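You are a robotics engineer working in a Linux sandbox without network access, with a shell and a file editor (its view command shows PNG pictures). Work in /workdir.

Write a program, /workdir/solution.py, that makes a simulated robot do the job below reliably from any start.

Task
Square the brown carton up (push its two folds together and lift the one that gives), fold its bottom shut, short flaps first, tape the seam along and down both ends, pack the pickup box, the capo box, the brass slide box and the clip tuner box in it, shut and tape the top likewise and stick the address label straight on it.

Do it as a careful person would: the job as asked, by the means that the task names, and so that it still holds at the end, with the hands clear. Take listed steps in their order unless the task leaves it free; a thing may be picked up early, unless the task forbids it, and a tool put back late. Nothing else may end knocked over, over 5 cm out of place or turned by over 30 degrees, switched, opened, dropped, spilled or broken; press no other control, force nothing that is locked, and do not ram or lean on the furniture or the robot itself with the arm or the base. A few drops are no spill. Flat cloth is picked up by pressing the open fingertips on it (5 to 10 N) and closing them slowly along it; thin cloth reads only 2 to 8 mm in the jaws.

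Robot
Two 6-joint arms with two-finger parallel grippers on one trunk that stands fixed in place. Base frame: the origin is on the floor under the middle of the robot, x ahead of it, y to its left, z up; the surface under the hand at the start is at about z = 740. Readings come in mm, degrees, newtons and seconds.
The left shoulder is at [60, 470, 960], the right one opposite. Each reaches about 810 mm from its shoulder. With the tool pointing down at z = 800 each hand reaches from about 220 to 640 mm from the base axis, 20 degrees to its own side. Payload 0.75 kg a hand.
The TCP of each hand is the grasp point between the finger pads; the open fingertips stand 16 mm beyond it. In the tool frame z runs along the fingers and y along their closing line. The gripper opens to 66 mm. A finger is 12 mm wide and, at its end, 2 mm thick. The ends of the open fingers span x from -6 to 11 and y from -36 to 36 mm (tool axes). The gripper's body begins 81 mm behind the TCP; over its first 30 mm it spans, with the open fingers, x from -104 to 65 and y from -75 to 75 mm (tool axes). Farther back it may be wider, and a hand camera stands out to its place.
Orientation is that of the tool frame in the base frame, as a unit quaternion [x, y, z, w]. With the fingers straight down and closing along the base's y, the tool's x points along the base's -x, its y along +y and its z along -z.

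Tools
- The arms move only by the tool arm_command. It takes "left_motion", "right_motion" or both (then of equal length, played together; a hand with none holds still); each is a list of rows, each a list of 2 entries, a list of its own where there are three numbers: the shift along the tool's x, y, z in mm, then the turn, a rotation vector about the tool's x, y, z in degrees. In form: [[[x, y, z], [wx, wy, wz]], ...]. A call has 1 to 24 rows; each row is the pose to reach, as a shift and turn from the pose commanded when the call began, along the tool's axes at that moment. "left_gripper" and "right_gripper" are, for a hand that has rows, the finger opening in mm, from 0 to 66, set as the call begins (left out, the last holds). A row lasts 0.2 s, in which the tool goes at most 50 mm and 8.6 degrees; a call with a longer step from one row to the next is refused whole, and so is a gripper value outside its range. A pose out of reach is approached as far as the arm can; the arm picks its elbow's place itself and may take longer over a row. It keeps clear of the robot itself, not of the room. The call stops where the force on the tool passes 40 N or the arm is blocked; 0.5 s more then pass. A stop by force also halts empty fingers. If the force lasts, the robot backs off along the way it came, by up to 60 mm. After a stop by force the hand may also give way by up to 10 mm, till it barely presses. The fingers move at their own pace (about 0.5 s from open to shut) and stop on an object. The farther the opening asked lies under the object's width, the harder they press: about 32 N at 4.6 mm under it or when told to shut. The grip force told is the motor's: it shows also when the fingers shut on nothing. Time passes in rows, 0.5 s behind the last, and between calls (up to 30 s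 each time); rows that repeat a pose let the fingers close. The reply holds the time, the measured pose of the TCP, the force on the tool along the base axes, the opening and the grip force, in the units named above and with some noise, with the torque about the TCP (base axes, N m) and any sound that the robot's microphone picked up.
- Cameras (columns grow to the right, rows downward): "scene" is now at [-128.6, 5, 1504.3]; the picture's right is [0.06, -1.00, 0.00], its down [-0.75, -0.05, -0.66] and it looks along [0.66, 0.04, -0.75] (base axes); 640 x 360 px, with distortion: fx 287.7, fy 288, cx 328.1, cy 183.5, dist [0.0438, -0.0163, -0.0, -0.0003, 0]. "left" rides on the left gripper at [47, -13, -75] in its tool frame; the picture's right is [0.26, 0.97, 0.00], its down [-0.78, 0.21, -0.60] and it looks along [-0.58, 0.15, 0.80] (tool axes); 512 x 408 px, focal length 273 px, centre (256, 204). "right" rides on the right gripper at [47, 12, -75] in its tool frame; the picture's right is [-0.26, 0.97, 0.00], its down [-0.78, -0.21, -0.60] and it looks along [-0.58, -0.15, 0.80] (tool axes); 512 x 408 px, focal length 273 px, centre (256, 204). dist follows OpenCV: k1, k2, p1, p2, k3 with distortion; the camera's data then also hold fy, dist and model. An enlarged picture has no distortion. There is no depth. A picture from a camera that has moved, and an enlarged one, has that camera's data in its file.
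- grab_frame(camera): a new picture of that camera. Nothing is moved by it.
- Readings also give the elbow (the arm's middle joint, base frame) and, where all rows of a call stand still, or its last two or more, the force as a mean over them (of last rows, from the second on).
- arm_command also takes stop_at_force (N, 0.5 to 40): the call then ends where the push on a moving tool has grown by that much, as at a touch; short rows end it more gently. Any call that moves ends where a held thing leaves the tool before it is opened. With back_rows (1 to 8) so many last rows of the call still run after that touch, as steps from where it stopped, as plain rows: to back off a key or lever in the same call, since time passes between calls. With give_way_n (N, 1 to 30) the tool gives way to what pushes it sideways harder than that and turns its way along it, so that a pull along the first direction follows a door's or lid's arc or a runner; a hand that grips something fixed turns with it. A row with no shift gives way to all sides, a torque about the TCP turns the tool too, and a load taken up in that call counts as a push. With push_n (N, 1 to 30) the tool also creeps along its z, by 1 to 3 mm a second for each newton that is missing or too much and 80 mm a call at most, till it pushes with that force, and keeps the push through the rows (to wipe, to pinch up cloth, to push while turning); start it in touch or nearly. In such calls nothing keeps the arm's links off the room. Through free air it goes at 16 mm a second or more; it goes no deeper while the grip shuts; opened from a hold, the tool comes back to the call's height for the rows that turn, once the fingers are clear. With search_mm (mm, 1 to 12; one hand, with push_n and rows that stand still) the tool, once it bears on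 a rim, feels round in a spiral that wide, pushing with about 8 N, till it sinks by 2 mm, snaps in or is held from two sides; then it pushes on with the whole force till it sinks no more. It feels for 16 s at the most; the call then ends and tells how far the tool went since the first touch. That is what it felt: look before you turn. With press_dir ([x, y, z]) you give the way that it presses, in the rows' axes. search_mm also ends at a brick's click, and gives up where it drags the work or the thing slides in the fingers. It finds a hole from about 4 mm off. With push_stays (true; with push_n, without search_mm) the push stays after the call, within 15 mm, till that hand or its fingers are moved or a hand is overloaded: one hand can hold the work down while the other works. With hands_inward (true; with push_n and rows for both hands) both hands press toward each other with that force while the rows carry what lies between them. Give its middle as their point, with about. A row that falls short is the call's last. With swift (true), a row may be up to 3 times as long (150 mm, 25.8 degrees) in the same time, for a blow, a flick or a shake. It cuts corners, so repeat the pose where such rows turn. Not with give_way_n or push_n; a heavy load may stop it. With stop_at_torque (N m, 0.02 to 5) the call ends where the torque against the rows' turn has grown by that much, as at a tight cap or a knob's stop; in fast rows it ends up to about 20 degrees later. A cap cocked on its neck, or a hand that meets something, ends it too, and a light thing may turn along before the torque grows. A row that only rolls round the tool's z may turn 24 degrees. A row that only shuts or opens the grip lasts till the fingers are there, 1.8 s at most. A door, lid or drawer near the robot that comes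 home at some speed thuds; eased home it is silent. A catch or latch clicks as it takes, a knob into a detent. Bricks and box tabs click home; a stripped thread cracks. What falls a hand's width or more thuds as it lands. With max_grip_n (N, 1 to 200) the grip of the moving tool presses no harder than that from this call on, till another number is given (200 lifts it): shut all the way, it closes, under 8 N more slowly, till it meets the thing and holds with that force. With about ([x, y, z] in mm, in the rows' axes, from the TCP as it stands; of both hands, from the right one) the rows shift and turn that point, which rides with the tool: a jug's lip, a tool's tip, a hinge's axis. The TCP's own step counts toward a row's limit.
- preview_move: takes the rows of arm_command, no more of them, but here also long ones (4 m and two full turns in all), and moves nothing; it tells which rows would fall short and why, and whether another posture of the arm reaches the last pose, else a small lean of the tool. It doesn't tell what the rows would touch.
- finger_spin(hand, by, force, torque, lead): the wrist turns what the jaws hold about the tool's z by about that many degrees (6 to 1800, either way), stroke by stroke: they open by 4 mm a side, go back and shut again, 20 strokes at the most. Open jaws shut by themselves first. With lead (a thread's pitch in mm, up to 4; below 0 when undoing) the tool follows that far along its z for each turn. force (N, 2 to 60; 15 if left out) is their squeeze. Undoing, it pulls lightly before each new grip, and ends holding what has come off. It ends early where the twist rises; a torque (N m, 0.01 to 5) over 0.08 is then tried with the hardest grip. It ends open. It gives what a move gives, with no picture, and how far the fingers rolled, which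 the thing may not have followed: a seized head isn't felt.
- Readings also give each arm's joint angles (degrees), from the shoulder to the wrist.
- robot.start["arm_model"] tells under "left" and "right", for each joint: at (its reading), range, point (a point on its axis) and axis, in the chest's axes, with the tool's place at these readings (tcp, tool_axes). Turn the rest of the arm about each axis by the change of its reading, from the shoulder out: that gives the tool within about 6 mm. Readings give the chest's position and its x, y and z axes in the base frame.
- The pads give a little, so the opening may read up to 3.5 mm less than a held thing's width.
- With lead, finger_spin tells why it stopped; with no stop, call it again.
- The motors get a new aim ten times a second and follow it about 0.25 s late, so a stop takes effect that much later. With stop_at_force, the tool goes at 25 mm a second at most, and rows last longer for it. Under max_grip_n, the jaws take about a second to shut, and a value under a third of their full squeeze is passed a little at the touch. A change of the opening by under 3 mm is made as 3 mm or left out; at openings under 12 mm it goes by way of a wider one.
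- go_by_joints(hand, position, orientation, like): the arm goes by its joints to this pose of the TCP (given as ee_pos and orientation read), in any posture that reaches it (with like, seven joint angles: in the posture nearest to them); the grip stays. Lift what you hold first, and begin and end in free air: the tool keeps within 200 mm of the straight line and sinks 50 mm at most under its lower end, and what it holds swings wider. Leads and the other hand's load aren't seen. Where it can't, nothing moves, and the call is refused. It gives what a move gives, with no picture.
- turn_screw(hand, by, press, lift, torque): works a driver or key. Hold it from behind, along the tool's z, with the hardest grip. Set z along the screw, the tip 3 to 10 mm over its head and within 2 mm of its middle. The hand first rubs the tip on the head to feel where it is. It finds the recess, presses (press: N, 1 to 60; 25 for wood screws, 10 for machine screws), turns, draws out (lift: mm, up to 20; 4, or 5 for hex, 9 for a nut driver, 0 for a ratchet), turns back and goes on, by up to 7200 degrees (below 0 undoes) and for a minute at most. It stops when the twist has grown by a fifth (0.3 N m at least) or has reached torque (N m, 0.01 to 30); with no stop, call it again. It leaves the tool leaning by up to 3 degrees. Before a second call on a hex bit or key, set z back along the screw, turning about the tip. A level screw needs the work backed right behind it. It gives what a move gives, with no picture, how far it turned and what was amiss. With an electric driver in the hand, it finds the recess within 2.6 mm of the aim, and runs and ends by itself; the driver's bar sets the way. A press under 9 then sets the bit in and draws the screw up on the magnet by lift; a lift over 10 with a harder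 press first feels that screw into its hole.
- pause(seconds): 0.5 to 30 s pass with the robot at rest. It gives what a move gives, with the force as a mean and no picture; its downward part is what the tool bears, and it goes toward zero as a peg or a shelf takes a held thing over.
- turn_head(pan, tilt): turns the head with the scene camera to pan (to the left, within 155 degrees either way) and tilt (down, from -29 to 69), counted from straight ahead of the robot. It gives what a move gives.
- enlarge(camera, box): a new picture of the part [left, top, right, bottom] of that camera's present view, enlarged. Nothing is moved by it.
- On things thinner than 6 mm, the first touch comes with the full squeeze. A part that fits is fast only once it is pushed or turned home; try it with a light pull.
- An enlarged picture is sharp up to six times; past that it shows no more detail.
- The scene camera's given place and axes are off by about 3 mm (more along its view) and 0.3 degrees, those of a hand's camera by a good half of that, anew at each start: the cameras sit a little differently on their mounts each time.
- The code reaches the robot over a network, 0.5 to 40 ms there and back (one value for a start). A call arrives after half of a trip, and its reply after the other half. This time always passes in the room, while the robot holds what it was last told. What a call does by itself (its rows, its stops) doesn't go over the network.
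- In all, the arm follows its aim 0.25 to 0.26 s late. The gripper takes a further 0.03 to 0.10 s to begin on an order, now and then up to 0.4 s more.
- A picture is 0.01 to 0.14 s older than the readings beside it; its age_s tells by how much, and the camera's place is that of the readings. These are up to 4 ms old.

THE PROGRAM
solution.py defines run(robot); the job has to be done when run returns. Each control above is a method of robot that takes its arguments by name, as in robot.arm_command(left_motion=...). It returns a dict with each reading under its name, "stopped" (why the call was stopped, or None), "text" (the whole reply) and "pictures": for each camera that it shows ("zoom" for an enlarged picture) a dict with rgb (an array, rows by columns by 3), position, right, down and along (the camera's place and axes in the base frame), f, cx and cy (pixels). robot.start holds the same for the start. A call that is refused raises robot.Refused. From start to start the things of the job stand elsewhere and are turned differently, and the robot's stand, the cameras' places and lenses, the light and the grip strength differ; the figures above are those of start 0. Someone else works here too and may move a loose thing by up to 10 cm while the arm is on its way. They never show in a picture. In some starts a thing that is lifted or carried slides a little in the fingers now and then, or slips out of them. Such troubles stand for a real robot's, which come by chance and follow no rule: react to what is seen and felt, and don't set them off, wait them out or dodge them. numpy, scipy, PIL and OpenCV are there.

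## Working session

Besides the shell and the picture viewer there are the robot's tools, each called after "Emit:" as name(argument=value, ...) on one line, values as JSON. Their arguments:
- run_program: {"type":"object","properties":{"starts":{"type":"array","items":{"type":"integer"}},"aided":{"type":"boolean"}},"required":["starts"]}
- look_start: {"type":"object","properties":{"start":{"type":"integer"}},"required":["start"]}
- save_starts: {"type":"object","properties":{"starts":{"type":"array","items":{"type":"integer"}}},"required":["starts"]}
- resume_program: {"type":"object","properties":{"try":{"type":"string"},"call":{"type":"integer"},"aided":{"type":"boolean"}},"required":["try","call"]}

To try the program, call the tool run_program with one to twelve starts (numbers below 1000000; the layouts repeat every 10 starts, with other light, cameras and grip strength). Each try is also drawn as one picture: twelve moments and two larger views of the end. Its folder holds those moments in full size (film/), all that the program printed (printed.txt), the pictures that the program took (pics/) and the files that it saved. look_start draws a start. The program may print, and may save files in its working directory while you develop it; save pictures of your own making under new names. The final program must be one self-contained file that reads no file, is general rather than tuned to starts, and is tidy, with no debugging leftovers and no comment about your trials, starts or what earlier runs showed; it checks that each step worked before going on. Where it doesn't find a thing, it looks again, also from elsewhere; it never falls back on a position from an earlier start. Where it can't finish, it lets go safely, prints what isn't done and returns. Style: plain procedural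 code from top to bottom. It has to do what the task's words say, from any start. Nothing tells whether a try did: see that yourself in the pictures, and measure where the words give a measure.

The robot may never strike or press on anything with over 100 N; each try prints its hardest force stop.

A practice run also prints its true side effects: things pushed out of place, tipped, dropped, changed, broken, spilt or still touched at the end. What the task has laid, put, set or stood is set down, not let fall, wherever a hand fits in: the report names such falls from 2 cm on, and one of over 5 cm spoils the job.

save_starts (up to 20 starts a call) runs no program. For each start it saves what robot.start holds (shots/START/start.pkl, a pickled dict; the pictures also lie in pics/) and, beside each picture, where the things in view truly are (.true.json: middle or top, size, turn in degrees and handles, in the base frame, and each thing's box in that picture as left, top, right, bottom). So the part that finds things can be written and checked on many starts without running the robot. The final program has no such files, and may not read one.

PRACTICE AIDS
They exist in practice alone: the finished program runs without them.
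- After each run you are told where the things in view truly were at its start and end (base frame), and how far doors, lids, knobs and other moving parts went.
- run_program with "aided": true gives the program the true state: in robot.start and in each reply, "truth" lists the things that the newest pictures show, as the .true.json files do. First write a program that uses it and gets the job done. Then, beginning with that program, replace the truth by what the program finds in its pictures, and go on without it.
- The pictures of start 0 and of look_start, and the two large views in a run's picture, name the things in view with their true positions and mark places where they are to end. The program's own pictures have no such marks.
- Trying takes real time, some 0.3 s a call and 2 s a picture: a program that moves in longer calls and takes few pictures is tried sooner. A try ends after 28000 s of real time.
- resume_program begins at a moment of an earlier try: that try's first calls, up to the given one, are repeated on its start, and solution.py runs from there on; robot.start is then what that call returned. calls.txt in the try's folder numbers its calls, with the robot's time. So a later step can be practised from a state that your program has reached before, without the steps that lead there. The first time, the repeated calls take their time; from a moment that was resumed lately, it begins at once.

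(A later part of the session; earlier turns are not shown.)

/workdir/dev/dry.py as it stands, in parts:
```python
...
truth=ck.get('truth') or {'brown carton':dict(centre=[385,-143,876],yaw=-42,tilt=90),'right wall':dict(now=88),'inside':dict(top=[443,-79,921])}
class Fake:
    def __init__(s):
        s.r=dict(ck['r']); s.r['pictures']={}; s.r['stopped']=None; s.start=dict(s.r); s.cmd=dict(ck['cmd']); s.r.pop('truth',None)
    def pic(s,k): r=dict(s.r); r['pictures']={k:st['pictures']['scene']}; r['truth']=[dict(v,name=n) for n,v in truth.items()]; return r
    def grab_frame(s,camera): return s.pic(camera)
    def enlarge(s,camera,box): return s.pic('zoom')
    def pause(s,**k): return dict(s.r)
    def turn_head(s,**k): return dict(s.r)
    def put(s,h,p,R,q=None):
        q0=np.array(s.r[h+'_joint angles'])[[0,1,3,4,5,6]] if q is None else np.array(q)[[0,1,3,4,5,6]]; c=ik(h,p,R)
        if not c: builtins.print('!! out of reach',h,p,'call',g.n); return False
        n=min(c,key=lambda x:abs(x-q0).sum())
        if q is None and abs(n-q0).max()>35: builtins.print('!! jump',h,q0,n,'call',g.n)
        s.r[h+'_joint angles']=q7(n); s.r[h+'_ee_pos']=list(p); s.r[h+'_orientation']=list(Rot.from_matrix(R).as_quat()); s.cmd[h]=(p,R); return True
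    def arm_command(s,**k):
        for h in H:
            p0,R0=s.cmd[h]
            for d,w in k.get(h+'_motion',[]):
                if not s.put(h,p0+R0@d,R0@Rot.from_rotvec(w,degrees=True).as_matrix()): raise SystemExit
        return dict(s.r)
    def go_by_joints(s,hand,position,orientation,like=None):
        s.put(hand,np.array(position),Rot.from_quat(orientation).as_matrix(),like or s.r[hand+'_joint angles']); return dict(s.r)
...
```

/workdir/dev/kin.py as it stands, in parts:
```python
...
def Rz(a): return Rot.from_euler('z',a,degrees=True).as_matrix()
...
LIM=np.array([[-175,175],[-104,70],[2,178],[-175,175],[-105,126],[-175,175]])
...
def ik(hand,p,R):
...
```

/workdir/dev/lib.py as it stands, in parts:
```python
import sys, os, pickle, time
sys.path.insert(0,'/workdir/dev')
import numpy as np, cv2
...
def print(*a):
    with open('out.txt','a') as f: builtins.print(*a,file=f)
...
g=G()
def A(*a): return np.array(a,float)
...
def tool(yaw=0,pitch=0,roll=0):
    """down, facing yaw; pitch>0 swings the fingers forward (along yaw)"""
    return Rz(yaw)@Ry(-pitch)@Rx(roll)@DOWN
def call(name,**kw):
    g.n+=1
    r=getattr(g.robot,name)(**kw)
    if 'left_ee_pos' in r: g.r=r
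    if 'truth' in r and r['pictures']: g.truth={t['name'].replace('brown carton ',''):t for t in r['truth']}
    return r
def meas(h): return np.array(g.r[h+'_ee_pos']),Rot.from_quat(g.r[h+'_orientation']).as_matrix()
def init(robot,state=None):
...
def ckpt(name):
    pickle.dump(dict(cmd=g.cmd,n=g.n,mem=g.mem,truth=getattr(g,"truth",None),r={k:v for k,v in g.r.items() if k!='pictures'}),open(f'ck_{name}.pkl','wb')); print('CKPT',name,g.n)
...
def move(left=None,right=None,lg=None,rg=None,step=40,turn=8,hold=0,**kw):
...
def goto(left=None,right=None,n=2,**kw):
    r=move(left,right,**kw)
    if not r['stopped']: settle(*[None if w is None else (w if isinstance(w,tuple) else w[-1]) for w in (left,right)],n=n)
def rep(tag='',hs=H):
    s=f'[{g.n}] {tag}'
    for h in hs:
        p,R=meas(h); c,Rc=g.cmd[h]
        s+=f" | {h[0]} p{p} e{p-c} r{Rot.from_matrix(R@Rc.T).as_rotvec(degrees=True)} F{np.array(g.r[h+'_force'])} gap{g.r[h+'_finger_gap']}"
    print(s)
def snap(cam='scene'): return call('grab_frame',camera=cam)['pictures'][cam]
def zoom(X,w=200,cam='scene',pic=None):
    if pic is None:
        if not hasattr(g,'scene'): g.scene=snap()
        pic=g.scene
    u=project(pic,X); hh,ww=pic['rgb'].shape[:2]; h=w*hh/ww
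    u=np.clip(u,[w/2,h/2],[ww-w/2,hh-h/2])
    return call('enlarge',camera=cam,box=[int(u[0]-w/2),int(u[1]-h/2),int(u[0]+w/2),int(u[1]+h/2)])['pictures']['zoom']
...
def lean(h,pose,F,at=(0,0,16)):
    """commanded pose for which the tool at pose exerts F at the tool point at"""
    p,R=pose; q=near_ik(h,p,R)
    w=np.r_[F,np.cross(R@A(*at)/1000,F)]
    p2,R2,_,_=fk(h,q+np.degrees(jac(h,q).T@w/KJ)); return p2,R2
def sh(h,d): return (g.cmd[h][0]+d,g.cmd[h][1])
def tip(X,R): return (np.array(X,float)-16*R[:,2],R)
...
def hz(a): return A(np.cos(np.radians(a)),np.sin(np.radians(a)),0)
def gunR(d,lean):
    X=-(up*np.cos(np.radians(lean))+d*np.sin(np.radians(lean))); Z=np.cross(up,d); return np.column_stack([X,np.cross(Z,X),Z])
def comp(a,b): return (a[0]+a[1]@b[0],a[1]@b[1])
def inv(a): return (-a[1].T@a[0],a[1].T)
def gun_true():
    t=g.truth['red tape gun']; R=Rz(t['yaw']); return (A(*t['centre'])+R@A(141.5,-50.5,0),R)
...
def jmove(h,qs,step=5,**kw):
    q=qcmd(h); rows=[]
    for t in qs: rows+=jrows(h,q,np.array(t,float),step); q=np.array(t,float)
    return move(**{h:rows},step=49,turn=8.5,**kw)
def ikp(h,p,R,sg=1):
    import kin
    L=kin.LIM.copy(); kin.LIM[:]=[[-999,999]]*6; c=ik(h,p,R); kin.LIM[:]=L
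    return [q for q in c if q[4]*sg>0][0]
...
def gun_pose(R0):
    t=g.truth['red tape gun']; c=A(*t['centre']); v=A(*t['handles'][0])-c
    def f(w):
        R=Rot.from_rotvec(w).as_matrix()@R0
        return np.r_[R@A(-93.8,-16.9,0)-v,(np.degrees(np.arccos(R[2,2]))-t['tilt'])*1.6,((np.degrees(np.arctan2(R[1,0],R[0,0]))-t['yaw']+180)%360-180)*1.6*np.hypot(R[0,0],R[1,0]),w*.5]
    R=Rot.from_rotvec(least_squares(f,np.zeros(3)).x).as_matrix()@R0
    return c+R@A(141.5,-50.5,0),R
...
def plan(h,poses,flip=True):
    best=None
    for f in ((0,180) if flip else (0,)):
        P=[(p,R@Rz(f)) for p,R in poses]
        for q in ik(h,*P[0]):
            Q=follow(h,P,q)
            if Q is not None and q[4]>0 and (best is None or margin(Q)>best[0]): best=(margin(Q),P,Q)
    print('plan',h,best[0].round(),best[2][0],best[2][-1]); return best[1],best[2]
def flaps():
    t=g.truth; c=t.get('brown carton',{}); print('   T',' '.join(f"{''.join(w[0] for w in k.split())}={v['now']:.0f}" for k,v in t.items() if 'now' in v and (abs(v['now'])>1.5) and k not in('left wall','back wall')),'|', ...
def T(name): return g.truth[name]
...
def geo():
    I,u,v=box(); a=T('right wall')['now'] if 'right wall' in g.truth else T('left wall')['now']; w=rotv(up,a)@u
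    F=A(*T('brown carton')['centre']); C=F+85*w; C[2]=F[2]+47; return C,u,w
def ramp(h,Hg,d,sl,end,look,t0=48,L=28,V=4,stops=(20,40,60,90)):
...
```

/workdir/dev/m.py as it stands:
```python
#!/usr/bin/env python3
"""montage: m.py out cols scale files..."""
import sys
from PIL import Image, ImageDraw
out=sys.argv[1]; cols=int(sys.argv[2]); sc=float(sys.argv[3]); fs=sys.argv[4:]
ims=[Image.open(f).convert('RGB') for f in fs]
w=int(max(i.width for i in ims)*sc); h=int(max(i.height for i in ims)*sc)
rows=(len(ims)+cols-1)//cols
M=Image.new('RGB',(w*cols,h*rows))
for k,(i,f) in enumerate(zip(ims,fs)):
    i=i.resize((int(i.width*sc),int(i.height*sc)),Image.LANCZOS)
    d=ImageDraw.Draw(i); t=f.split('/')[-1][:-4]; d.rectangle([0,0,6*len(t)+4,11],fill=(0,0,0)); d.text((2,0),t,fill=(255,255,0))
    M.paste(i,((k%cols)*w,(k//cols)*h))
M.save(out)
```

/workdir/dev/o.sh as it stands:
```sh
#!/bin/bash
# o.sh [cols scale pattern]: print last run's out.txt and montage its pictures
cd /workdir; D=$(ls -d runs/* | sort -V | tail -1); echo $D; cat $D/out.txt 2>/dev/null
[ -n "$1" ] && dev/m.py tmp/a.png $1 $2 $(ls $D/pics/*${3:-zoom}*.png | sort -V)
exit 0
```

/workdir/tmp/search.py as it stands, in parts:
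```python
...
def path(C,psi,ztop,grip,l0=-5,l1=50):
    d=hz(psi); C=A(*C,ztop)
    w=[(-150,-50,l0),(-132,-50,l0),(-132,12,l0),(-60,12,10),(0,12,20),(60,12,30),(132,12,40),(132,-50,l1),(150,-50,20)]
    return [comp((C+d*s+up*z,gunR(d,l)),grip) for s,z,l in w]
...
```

```bash
cd /workdir; dev/o.sh 5 0.4 | cut -c1-130
```

```text
runs/041_start0
   T lbf=62 rbf=59 rw=88 | [385.0, -143.0, 876.0] -42.0 90
plan left -7.0 [ 57.9  47.4  32.3 -23.9  68.2 112.8] [ 57.2  55.4  37.2 -26.4  56.3 118.3]
plan right 30.0 [  16.1   12.2  121.7  117.8   70.7 -140.2] [ 25.9  19.9  97.4  51.7  41.3 -80.9]
   T lbf=62 rbf=59 rw=88 | [385.0, -143.0, 876.0] -42.0 90
[138]  | l p[491.6 -63.5 959.2] e[-0.1 -4.5 -7.9] r[ 0.8  0.4 -0.5] F[ 6.  -8.6  4. ] gap65.4
   T rbf=59 lbf=72 rw=88 | [383.0, -140.0, 876.0] -42.0 90
[140]  | l p[493.  -62.9 927. ] e[ 3.  -5.4  5.8] r[ 0.  -1.  -0.7] F[  5.7 -10.9   9.1] gap65.4
   T rbf=82 rw=88 lbf=93 | [380.0, -136.0, 876.0] -42.0 90
CKPT hold 141
[146]  | r p[ 444.3 -187.  1049.9] e[-0.3 -4.4  3.1] r[ 0.7 -0.3 -0.4] F[-3.8 -2.5  1.4] gap0.0
   T rbf=82 rw=88 lbf=93 | [380.0, -136.0, 876.0] -42.0 90
[148]  | r p[ 460.2 -170.3 1036.3] e[ 2.1 -4.8 29.3] r[ 3.2 -3.5 -1. ] F[-4.  -3.5 14.2] gap0.0
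   T rbf=82 fbf=15 rw=88 lbf=93 | [380.0, -135.0, 876.0] -42.0 90
[150]  | r p[ 479.5 -146.8 1021.3] e[ 3.4 -1.8 28. ] r[ 3.1 -3.2 -0.9] F[ 0.7 -0.6 11.6] gap0.0
   T rbf=83 fbf=37 rw=88 lbf=93 | [379.0, -136.0, 876.0] -42.0 90
   T rbf=84 fbf=42 rw=88 lbf=89 ftf=5 | [376.0, -140.0, 876.0] -42.0 90
[154]  | r p[ 478.6 -146.6  965.8] e[-3.4  5.5  2.9] r[ 1.1 -0.3  0.4] F[1.2 1.9 0.1] gap0.0
   T rbf=89 fbf=79 rw=88 lbf=90 | [358.0, -169.0, 876.0] -43.0 90
[156]  | r p[ 482.6 -145.6  941.5] e[-0.5  1.  12.4] r[ 1.3 -0.8  0.2] F[-5.1 -2.2  4.6] gap0.0
   T rbf=95 rw=88 fbf=87 lbf=90 | [359.0, -174.0, 876.0] -44.0 90
CKPT front 157
```

View /workdir/tmp/a.png

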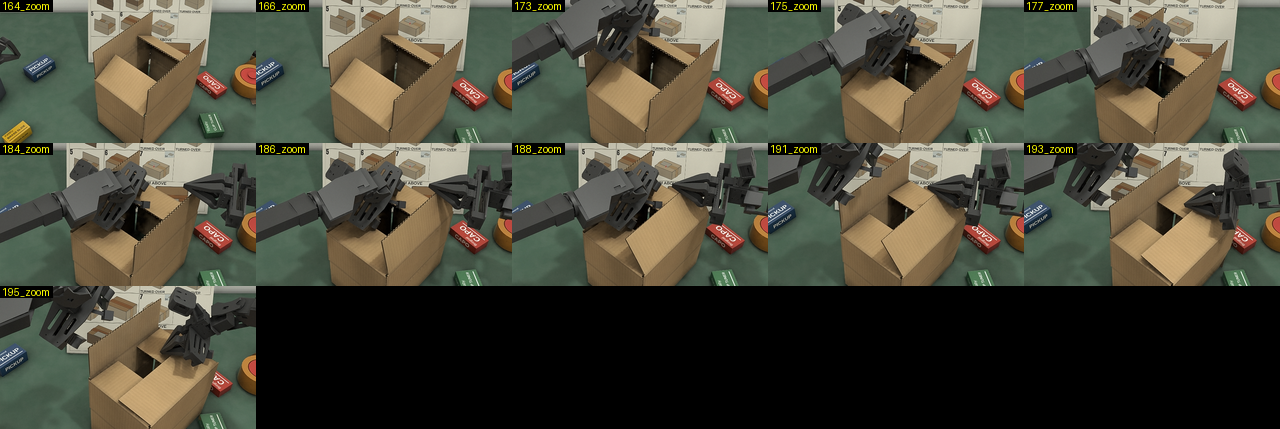

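```bash
cd /workdir; cp solution.py dev/exp_hold.py
cat > solution.py <<'E'
import sys; sys.path.insert(0,'/workdir/dev')
from lib import *
def look(): zoom(A(430,-90,940),200); flaps()
def run(robot):
    init(robot,'/workdir/runs/041_start0/ck_front.pkl'); look()
    C,u,v=geo(); ramp('left',C+85*v-50*u+4*up,-np.cross(up,u),u*.65,90,look,V=6,stops=(20,40,60))
    move(right=[sh('right',up*100-v*20),sh('right',up*130-v*150+u*100)],step=15); look(); ckpt('long')
    C,u,v=geo(); yaw=T('brown carton')['yaw']
    def hold(z): return tip(C-70*u+up*(z+6),tool(yaw,40))
    P,Q=plan('left',[hold(z) for z in (90,0)],flip=False)
    jmove('left',[Q[0]],lg=66); goto(left=P[0]); off=g.cmd['left'][0]-P[0][0]-3*up; look()
    move(left=lean('left',(P[1][0]+off,P[1][1]),-9*up),step=10,hold=1); rep('',['left']); look(); ckpt('shut')
E
dev/dry.py runs/041_start0/ck_front.pkl 2>&1 | tail -5
```

```text
plan left 30.0 [ 64.6  33.1  64.3 -59.2  61.9  21.9] [ 63.1  34.2  71.7 -28.9  40.2  32.8]
plan left 36.0 [ 64.5  26.7  66.5 -17.1  49.9  27.2] [ 64.5  30.3  78.  -22.7  35.6  34.7]
dry ok
```

Emit:
resume_program(try="041_start0", call=157, aided=true)

```text
start 0: the program ran to its end; ended at 210 s after 26 calls; force stops 0; side effects: parcel front bottom is still touched; parcel back bottom is still touched; picture: runs/042_start0/film.png
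truly, at the start (base frame, mm): brown carton middle [452.0, 88.0, 742.0], turned -81.0 degrees; pickup box middle [623.0, 274.0, 758.0], turned -42.0 degrees; brown carton inside top [408.0, 81.0, 828.0], turned -81.0 degrees; capo box middle [549.0, -303.0, 753.0], turned 36.0 degrees; brass slide box middle [365.0, 306.0, 757.0], turned -17.0 degrees; clip tuner box middle [388.0, -270.0, 755.0], turned 7.0 degrees; address label middle [459.0, 448.0, 815.0], turned -105.0 degrees; brown carton back bottom flap middle [385.0, -94.0, 752.0], turned to 0.0 degrees (shut 90.0, open 0.0); brown carton left bottom flap middle [358.0, 109.0, 749.0], turned to 0.0 degrees (shut 90.0, open 0.0); brown carton front bottom flap middle [359.0, 74.0, 742.0], turned to 0.0 degrees (shut 90.0, open 0.0); brown carton left wall middle [447.0, 123.0, 749.0], turned to 2.0 degrees (shut 90.0, open 0.0); brown carton back wall middle [477.0, -80.0, 752.0], turned to 178.0 degrees (shut 90.0, open 0.0); label feeder middle [484.0, 441.0, 777.0], turned -105.0 degrees; brown carton left top flap middle [536.0, 136.0, 749.0], turned to 0.0 degrees (shut 90.0, open 0.0); brown carton front top flap middle [545.0, 102.0, 742.0], turned to 0.0 degrees (shut 90.0, open 0.0); brown carton back top flap middle [570.0, -66.0, 752.0], turned to 0.0 degrees (shut 90.0, open 0.0)
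truly, at the end (base frame, mm): brown carton middle [355.0, -185.0, 876.0], turned -39.0 degrees; pickup box middle [623.0, 274.0, 758.0], turned -42.0 degrees; brown carton inside top [409.0, -117.0, 921.0], turned -39.0 degrees; capo box middle [549.0, -303.0, 753.0], turned 36.0 degrees; brass slide box middle [353.0, 288.0, 757.0], turned -40.0 degrees; clip tuner box middle [382.0, -276.0, 755.0], turned 8.0 degrees; address label middle [459.0, 448.0, 815.0], turned -105.0 degrees; brown carton left bottom flap middle [349.0, -70.0, 924.0], turned to 89.2 degrees (shut 90.0, open 0.0); brown carton front bottom flap middle [381.0, -153.0, 939.0], turned to 74.6 degrees (shut 90.0, open 0.0); brown carton left wall middle [316.0, -42.0, 876.0], turned to 88.8 degrees (shut 90.0, open 0.0); brown carton back bottom flap middle [450.0, -72.0, 962.0], turned to 36.6 degrees (shut 90.0, open 0.0); brown carton back wall middle [466.0, -52.0, 876.0], turned to 91.2 degrees (shut 90.0, open 0.0); brown carton right bottom flap middle [472.0, -167.0, 924.0], turned to 88.5 degrees (shut 90.0, open 0.0); brown carton left top flap middle [316.0, -42.0, 786.0], turned to 0.0 degrees (shut 90.0, open 0.0); brown carton front top flap middle [355.0, -185.0, 783.0], turned to -0.5 degrees (shut 90.0, open 0.0); brown carton right wall middle [506.0, -195.0, 876.0], turned to 88.8 degrees (shut 90.0, open 0.0)
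truly, parts that move: brown carton back bottom flap turns from 90 (shut) to 0 (open) degrees: 0 at the start, -1.4 to 53.6 on the way, 36.6 at the end; brown carton left bottom flap turns from 90 (shut) to 0 (open) degrees: 0 at the start, 0 to 93.4 on the way, 89.2 at the end; brown carton front bottom flap turns from 90 (shut) to 0 (open) degrees: 0 at the start, 0 to 90 on the way, 74.6 at the end; brown carton left wall turns from 90 (shut) to 0 (open) degrees: 2 at the start, 2 to 88.8 on the way, 88.8 at the end; brown carton back wall turns from 90 (shut) to 0 (open) degrees: 178 at the start, 91.2 to 178 on the way, 91.2 at the end; brown carton left top flap turns from 90 (shut) to 0 (open) degrees: 0 at the start, 0 to 0 on the way, 0 at the end; brown carton front top flap turns from 90 (shut) to 0 (open) degrees: 0 at the start, -0.5 to 4.9 on the way, -0.5 at the end; brown carton back top flap turns from 90 (shut) to 0 (open) degrees: 0 at the start, -1.6 to 3.3 on the way, -1.6 at the end
```

```bash
cd /workdir; dev/o.sh 5 0.4 | cut -c1-130; cat runs/020_start0/solution.py
```

```text
runs/042_start0
   T rbf=95 rw=88 fbf=87 lbf=90 | [359.0, -174.0, 876.0] -44.0 90
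plan left 30.0 [ 64.6  33.1  64.3 -59.2  61.9  21.9] [ 63.1  34.2  71.7 -28.9  40.2  32.8]
[163] ready | l p[ 451.5   -3.8 1033.6] e[ -0.3  -7.1 -15.8] r[ 1.5  0.5 -0.3] F[  4.6 -11.6   1.3] gap0.0
   T rbf=95 rw=88 fbf=86 lbf=90 | [359.0, -174.0, 876.0] -44.0 90
[165] 20 | l p[ 435.   -18.6 1022.5] e[11.   3.1 20.7] r[-0.3 -2.2  0.5] F[-4.  10.7 12.1] gap0.0
   T rbf=95 bbf=13 rw=88 fbf=86 lbf=90 | [358.0, -175.0, 876.0] -44.0 90
[167] 40 | l p[406.7 -45.7 999.4] e[ 0.8 -6.  12.4] r[-0.6 -1.5 -0.9] F[-2.1  4.4  7.9] gap0.0
   T rbf=95 bbf=46 lbf=90 rw=89 fbf=86 btf=3 | [358.0, -173.0, 876.0] -45.0 90
[169] 60 | l p[403.9 -53.2 987.8] e[10.9 -1.5 25.6] r[-1.4 -2.5  0.1] F[ 1.2 -2.9 16.4] gap0.0
   T rbf=98 bbf=51 lbf=90 rw=88 fbf=88 | [361.0, -178.0, 876.0] -43.0 90
[171] 90 | l p[417.6 -50.4 973.4] e[27.5  3.  37.3] r[-2.8 -3.7  1.5] F[ 2.9  1.  20.4] gap0.0
   T rbf=99 bbf=54 lbf=90 rw=88 fbf=90 | [363.0, -179.0, 876.0] -42.0 90
   T rbf=99 bbf=28 rw=88 fbf=84 lbf=90 btf=-2 | [353.0, -197.0, 876.0] -36.0 90
   T bbf=27 lbf=89 rbf=88 fbf=52 rw=88 | [348.0, -197.0, 876.0] -37.0 90
CKPT long 176
plan left 29.0 [ 69.8  31.2  59.1 -24.5  57.   40.2] [ 69.8  34.   71.6 -30.5  43.4  49.4]
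   T lbf=89 fbf=52 bbf=27 rbf=88 rw=88 ftf=2 | [348.0, -197.0, 876.0] -37.0 90
[182]  | l p[331.8 -90.  953.3] e[ -0.8 -11.3  26.4] r[-2.5 -1.8 -1.3] F[-3.7 -0.6 16.1] gap65.1
   T lbf=89 fbf=75 bbf=37 rbf=88 rw=89 | [355.0, -185.0, 876.0] -39.0 90
CKPT shut 183
import sys; sys.path.insert(0,'/workdir/dev')
from lib import *
def look(X,w=200): 
    zoom(X,w); t=g.truth.get('red tape gun'); print('   gun',t and (t['centre'],t['yaw'],t['tilt'],t['handles']),[k for k in g.truth if 'tape' in k])
    if t:
        G=comp(meas('right'),inv(grip)); print('   pred',G[0]+G[1]@A(-141.5,50.5,0),G[0]+G[1]@A(-235.3,33.6,0),g.r['right_joint angles'])
grip=(A(-188,33.6,0),tool(180,-42))
def run(robot):
    init(robot)
    jgo('left',A(300,450,1100),tool(0)); 
    jgo('right',A(300,-450,1100),tool(0)); head(-15,45)
    G=gun_true()
    P=comp(G,(grip[0],Rz(3)@grip[1])); q=ikp('right',*P); print(q)
    qa=ikp('right',P[0]+up*90,P[1]); qa[3:]=q[3:]
    qb=ikp('right',P[0]+up*200,P[1]); qb[3:]=q[3:]
    jmove('right',[qb,qa]); rep('above')
    goto(right=(P[0]+up*35,P[1])); goto(right=P,step=10); rep('at'); look(P[0])
    move(rg=0,hold=5); rep('shut'); look(P[0])
    jmove('right',[qa,qb],step=3); rep('up'); look(P[0]+up*160); ckpt('up')
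    d=hz(150); S=A(520,-130,765)
    jmove('right',[ikp('right',*comp((S+up*150,gunR(d,35)),grip))]); rep('upright'); look(S+up*150,260)
    goto(right=comp((S+up*20,gunR(d,35)),grip)); rep('near'); look(S+up*50); ckpt('near')
    move(right=sh('right',-up*35),step=5,hold=1); rep('press'); look(S+up*20,110)
    for k in range(3):
        move(right=sh('right',d*50),step=10,hold=1); rep('drag'); look(S+up*20+d*50,140)
    ckpt('drag')
    move(right=sh('right',up*70),step=10); rep('lift'); look(S+up*20+d*100,140)
```

View /workdir/tmp/a.png

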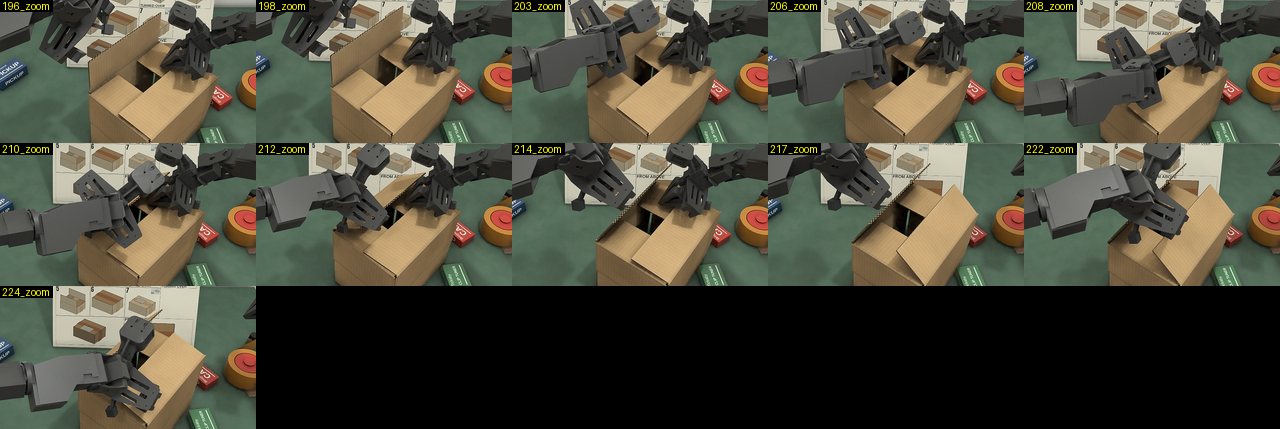

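```bash
cd /workdir; ls runs/003_start0/pics/*.png runs/004_start0/pics/*.png runs/021_start0/*.png runs/022_start0/*.png 2>/dev/null | tr '\n' ' '; dev/m.py tmp/a.png 3 0.8 runs/003_start0/pics/00[358]_right.png runs/003_start0/pics/01[02]_right.png $(find runs/022_start0 -name 'v*.png' | sort -V | head -1)
```

```text
runs/003_start0/pics/000_left.png runs/003_start0/pics/000_right.png runs/003_start0/pics/000_scene.png runs/003_start0/pics/003_right.png runs/003_start0/pics/005_right.png runs/003_start0/pics/008_right.png runs/003_start0/pics/010_right.png runs/003_start0/pics/012_right.png runs/003_start0/pics/015_right.png runs/003_start0/pics/017_right.png runs/004_start0/pics/000_left.png runs/004_start0/pics/000_right.png runs/004_start0/pics/000_scene.png runs/004_start0/pics/006_right.png runs/004_start0/pics/007_zoom.png runs/004_start0/pics/012_scene.png runs/004_start0/pics/013_zoom.png runs/004_start0/pics/014_zoom.png runs/004_start0/pics/015_zoom.png runs/021_start0/film.png runs/021_start0/v036.png runs/021_start0/v039.png runs/021_start0/v042.png runs/021_start0/v045.png runs/022_start0/film.png runs/022_start0/v038free.png runs/022_start0/v041over40.png runs/022_start0/v044press40.png runs/022_start0/v047drag40.png runs/022_start0/v051over5.png runs/022_start0/v054press5.png runs/022_start0/v057drag5.png runs/022_start0/v061over-28.png runs/022_start0/v064press-28.png runs/022_start0/v067drag-28.png 
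```

View /workdir/tmp/a.png

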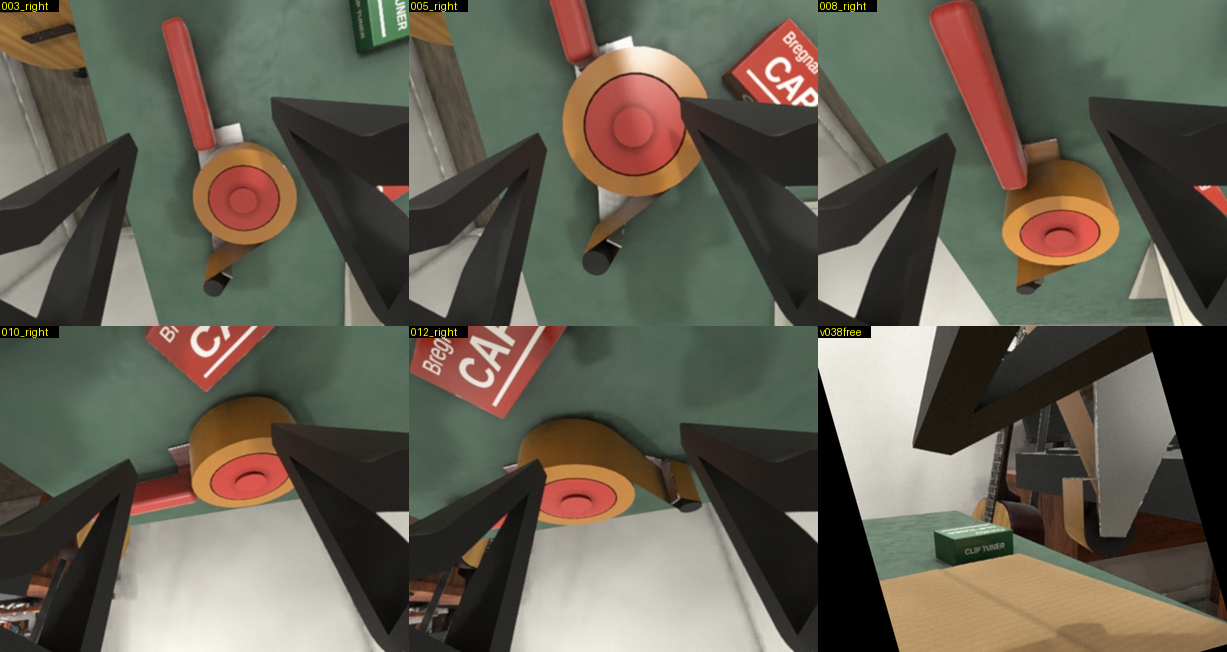

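```bash
cd /workdir
cat >> dev/lib.py <<'E'
GRIP=(A(-188,33.6,0),tool(180,-42))
def getgun():
    jmove('right',[ikp('right',A(300,-450,1100),tool(0))],rg=66); snap(); G=gun_true(); g.mem['gun0']=G
    P=comp(G,(GRIP[0],Rz(3)@GRIP[1])); q=ikp('right',*P)
    qa=ikp('right',P[0]+up*90,P[1]); qa[3:]=q[3:]
    qb=ikp('right',P[0]+up*200,P[1]); qb[3:]=q[3:]
    jmove('right',[qb,qa]); goto(right=(P[0]+up*35,P[1])); goto(right=P,step=10)
    move(rg=0,hold=5); jmove('right',[qa,qb],step=3); g.mem['grip']=GRIP
def regrip():
    G=gun_pose(comp(meas('right'),inv(g.mem['grip']))[1]); g.mem['grip']=comp(inv(G),meas('right')); return G
def gunp(S,d,ln,F=None):
    P=comp((S,gunR(d,ln)),g.mem['grip'])
    return P if F is None else lean('right',P,F+up*5.5,at=inv(g.mem['grip'])[0])
def gunrep(C,u,tag=''):
    if 'red tape gun' not in g.truth: print('   no gun',tag); return
    G=gun_pose(comp(meas('right'),inv(g.mem['grip']))[1]); v=np.cross(up,u); X=G[0]-C; a=-G[1][:,0]
    print(f'  [{g.n}] {tag} roller',A(X@u,X@v,X[2]),'lean',round(np.degrees(np.arctan2(-a@u,a[2]))),'axle',round(np.degrees(np.arcsin(G[1][2,2]))),round(np.degrees(np.arcsin(G[1][:,2]@u))),'F',np.array(g.r['right_force']))
E
cat > solution.py <<'E'
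import sys; sys.path.insert(0,'/workdir/dev')
from lib import *
def look(): zoom(A(430,-140,940),260); flaps()
def run(robot):
    init(robot,'/workdir/runs/042_start0/ck_long.pkl'); look()
    C,u,v=geo(); ramp('left',C+85*v-40*u+4*up,-np.cross(up,u),u*.65,90,lambda:0,V=6,stops=()); look()
    C,u,v=geo(); yaw=T('brown carton')['yaw']
    def hold(z): return tip(C-70*u+up*(z+6),tool(yaw,40))
    P,Q=plan('left',[hold(z) for z in (90,0)],flip=False)
    jmove('left',[Q[0]],lg=66); goto(left=P[0]); off=g.cmd['left'][0]-P[0][0]-3*up
    move(left=lean('left',(P[1][0]+off,P[1][1]),-9*up),step=10,hold=1); rep('',['left']); look(); ckpt('shut')
    getgun(); look(); ckpt('gun')
    C,u,v=geo(); C[2]=928; g.mem['C']=(C,u)
    S=C+u*(122+12+25)-up*50
    P,Q=plan('right',[gunp(S+up*60+u*20,-u,0),gunp(S,-u,-10),gunp(C+134*u,-u,0),gunp(C+120*u+12*up,-u,35),gunp(C-120*u+12*up,-u,45),gunp(C-134*u-50*up,-u,60)],flip=False)
    jmove('right',[Q[0]]); goto(right=P[1]); look(); regrip(); gunrep(C,u); goto(right=gunp(S,-u,-10)); look(); gunrep(C,u); ckpt('start')
E
dev/dry.py runs/042_start0/ck_long.pkl 2>&1 | tail -5
```

```text
                                                                            ~~~~~~~~^^
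  File "/workdir/dev/lib.py", line 146, in gun_true
    t=g.truth['red tape gun']; R=Rz(t['yaw']); return (A(*t['centre'])+R@A(141.5,-50.5,0),R)
      ~~~~~~~^^^^^^^^^^^^^^^^
KeyError: 'red tape gun'
```

```bash
cd /workdir; python3 - <<'E'
s=open('dev/dry.py').read()
s=s.replace("class Fake:","truth.setdefault('red tape gun',dict(centre=[516,-443,769],yaw=5,tilt=0,handles=[[424,-468,769]]))\nlib.gun_pose=lambda R0: comp(meas('right'),inv(g.mem['grip']))\nclass Fake:")
open('dev/dry.py','w').write(s)
E
dev/dry.py runs/042_start0/ck_long.pkl 2>&1 | tail -5
```

```text
        ~~~~^^^^^^^^^^^^^^^^^^^^^^^^^^^^^^^^^^^^^^^^^^^^^^^^^^^^^^^^^^^^^^^^^^^^^^^^^^^^^^^^^^^^^^^^^^^^^^^^^^^^^^^^^^^^^^^^^^^^^^^^^^^^^^^^^^^^^^^^^^^^^^^^^^^^^^^^^^^^^^
  File "/workdir/dev/lib.py", line 225, in plan
    print('plan',h,best[0].round(),best[2][0],best[2][-1]); return best[1],best[2]
                   ~~~~^^^
TypeError: 'NoneType' object is not subscriptable
```

```bash
cd /workdir; cat > tmp/t.py <<'E'
import sys; sys.path.insert(0,'/workdir/dev')
from lib import *
import builtins,kin
pr=builtins.print
def sols(h,p,R):
    L=kin.LIM.copy(); kin.LIM[:]=[[-999,999]]*6; c=ik(h,p,R); kin.LIM[:]=L; return c
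for C,yaw in ((A(405,-125,928),-38),(A(420,-50,928),-40),(A(420,-100,841),-40)):
  u=hz(yaw); pr(C,yaw)
  for s,z,ln in ((159,-50,-10),(134,-50,0),(134,0,0),(134,0,20),(120,12,35),(0,12,40),(-120,12,45),(-134,-50,45),(-134,-50,70),(-134,-50,20)):
    P=comp((C+s*u+z*up,gunR(-u,ln)),GRIP); c=sols('right',*P)
    pr(s,z,ln,P[0],P[1][:,2].round(2),c[0] if c else None)
E
python3 tmp/t.py
```

```text
[ 405. -125.  928.] -38
159 -50 -10 [ 582.1 -263.4 1057.3] [ 0.4  0.7 -0.7] [  9.5  19.6  76.8  44.3  57.3 -53.9]
134 -50 0 [ 537.1 -228.2 1066. ] [ 0.5  0.6 -0.7] [ 17.9   9.6  89.3  36.3  44.7 -51.9]
134 0 0 [ 537.1 -228.2 1116. ] [ 0.5  0.6 -0.7] [ 17.9   8.9  80.7  31.7  52.4 -45. ]
134 0 20 [ 484.8 -187.4 1116.2] [ 0.6  0.4 -0.6] [ 33.1  -0.8  94.5   2.4  35.4 -29.2]
120 12 35 [ 436.3 -149.4 1113.3] [ 0.8  0.3 -0.6] [ 48.2  -3.9 101.7 -37.2  33.5   2.4]
0 12 40 [ 330.1  -66.4 1105.6] [ 0.8  0.3 -0.5] [ 71.9   0.3  99.6 -58.1  50.8  28.3]
-120 12 45 [ 224.4   16.1 1096.7] [ 0.8  0.3 -0.5] [ 90.2  14.   84.7 -63.   68.9  35.3]
-134 -50 45 [ 213.4   24.7 1034.7] [ 0.8  0.3 -0.5] [ 91.6  18.5  90.2 -66.7  65.9  45.8]
-134 -50 70 [169.3  59.2 973.9] [ 0.9  0.2 -0.2] [ 99.4  37.8  80.2 -79.3  81.8  42.1]
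-134 -50 20 [ 273.6  -22.4 1066.2] [ 0.6  0.4 -0.6] [ 76.5   3.1  99.3 -46.6  45.3  39.7]
[420. -50. 928.] -40
159 -50 -10 [ 592.2 -194.5 1057.3] [ 0.4  0.6 -0.7] [ 17.9  24.4  69.4  38.5  52.4 -42.3]
134 -50 0 [ 548.4 -157.7 1066. ] [ 0.5  0.6 -0.7] [ 26.8  16.4  79.6  26.2  41.5 -36.3]
134 0 0 [ 548.4 -157.7 1116. ] [ 0.5  0.6 -0.7] [ 26.8  16.1  70.4  22.4  50.1 -30.8]
134 0 20 [ 497.6 -115.1 1116.2] [ 0.7  0.4 -0.6] [ 41.4   9.7  81.1 -10.5  39.  -12.5]
120 12 35 [ 450.4  -75.5 1113.3] [ 0.8  0.3 -0.6] [ 54.4   9.2  85.4 -41.9  41.2   9.5]
0 12 40 [ 347.1   11.1 1105.6] [ 0.8  0.3 -0.5] [ 73.4  16.3  78.1 -55.6  56.7  25. ]
-120 12 45 [ 244.4   97.3 1096.7] [ 0.8  0.3 -0.5] [ 88.1  33.3  54.1 -59.7  74.3  24.8]
-134 -50 45 [ 233.7  106.3 1034.7] [ 0.8  0.3 -0.5] [ 89.3  36.3  60.9 -62.5  70.7  34.4]
-134 -50 70 [190.8 142.3 973.9] [ 1.   0.2 -0.2] [ 96.   58.1  41.1 -77.5  84.3  23.3]
-134 -50 20 [ 292.3   57.2 1066.2] [ 0.7  0.4 -0.6] [ 77.   19.4  76.6 -43.7  51.6  36. ]
[ 420. -100.  841.] -40
159 -50 -10 [ 592.2 -244.5  970.3] [ 0.4  0.6 -0.7] [ 12.   25.5  84.7  51.2  44.8 -63.1]
134 -50 0 [ 548.4 -207.7  979. ] [ 0.5  0.6 -0.7] [ 20.7  16.8  96.2  45.1  30.9 -61.3]
134 0 0 [ 548.4 -207.7 1029. ] [ 0.5  0.6 -0.7] [ 20.7  13.8  90.6  36.7  37.4 -51.2]
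134 0 20 [ 497.6 -165.1 1029.2] [ 0.7  0.4 -0.6] [ 35.7   6.6 102.1  -6.3  20.4 -18.5]
120 12 35 [ 450.4 -125.5 1026.3] [ 0.8  0.3 -0.6] [ 49.8   5.8 107.1 -60.5  26.   30.3]
0 12 40 [ 347.1  -38.9 1018.6] [ 0.8  0.3 -0.5] [ 71.3  11.6 102.2 -69.3  45.8  45.8]
-120 12 45 [ 244.4   47.3 1009.7] [ 0.8  0.3 -0.5] [ 87.9  25.3  84.5 -67.4  64.   46.1]
-134 -50 45 [233.7  56.3 947.7] [ 0.8  0.3 -0.5] [ 89.3  31.7  86.4 -71.   62.2  55.4]
-134 -50 70 [190.8  92.3 886.9] [ 1.   0.2 -0.2] [ 96.5  53.7  67.9 -80.3  80.4  45.5]
-134 -50 20 [292.3   7.2 979.2] [ 0.7  0.4 -0.6] [ 75.5  15.  100.6 -58.7  38.   56.3]
```

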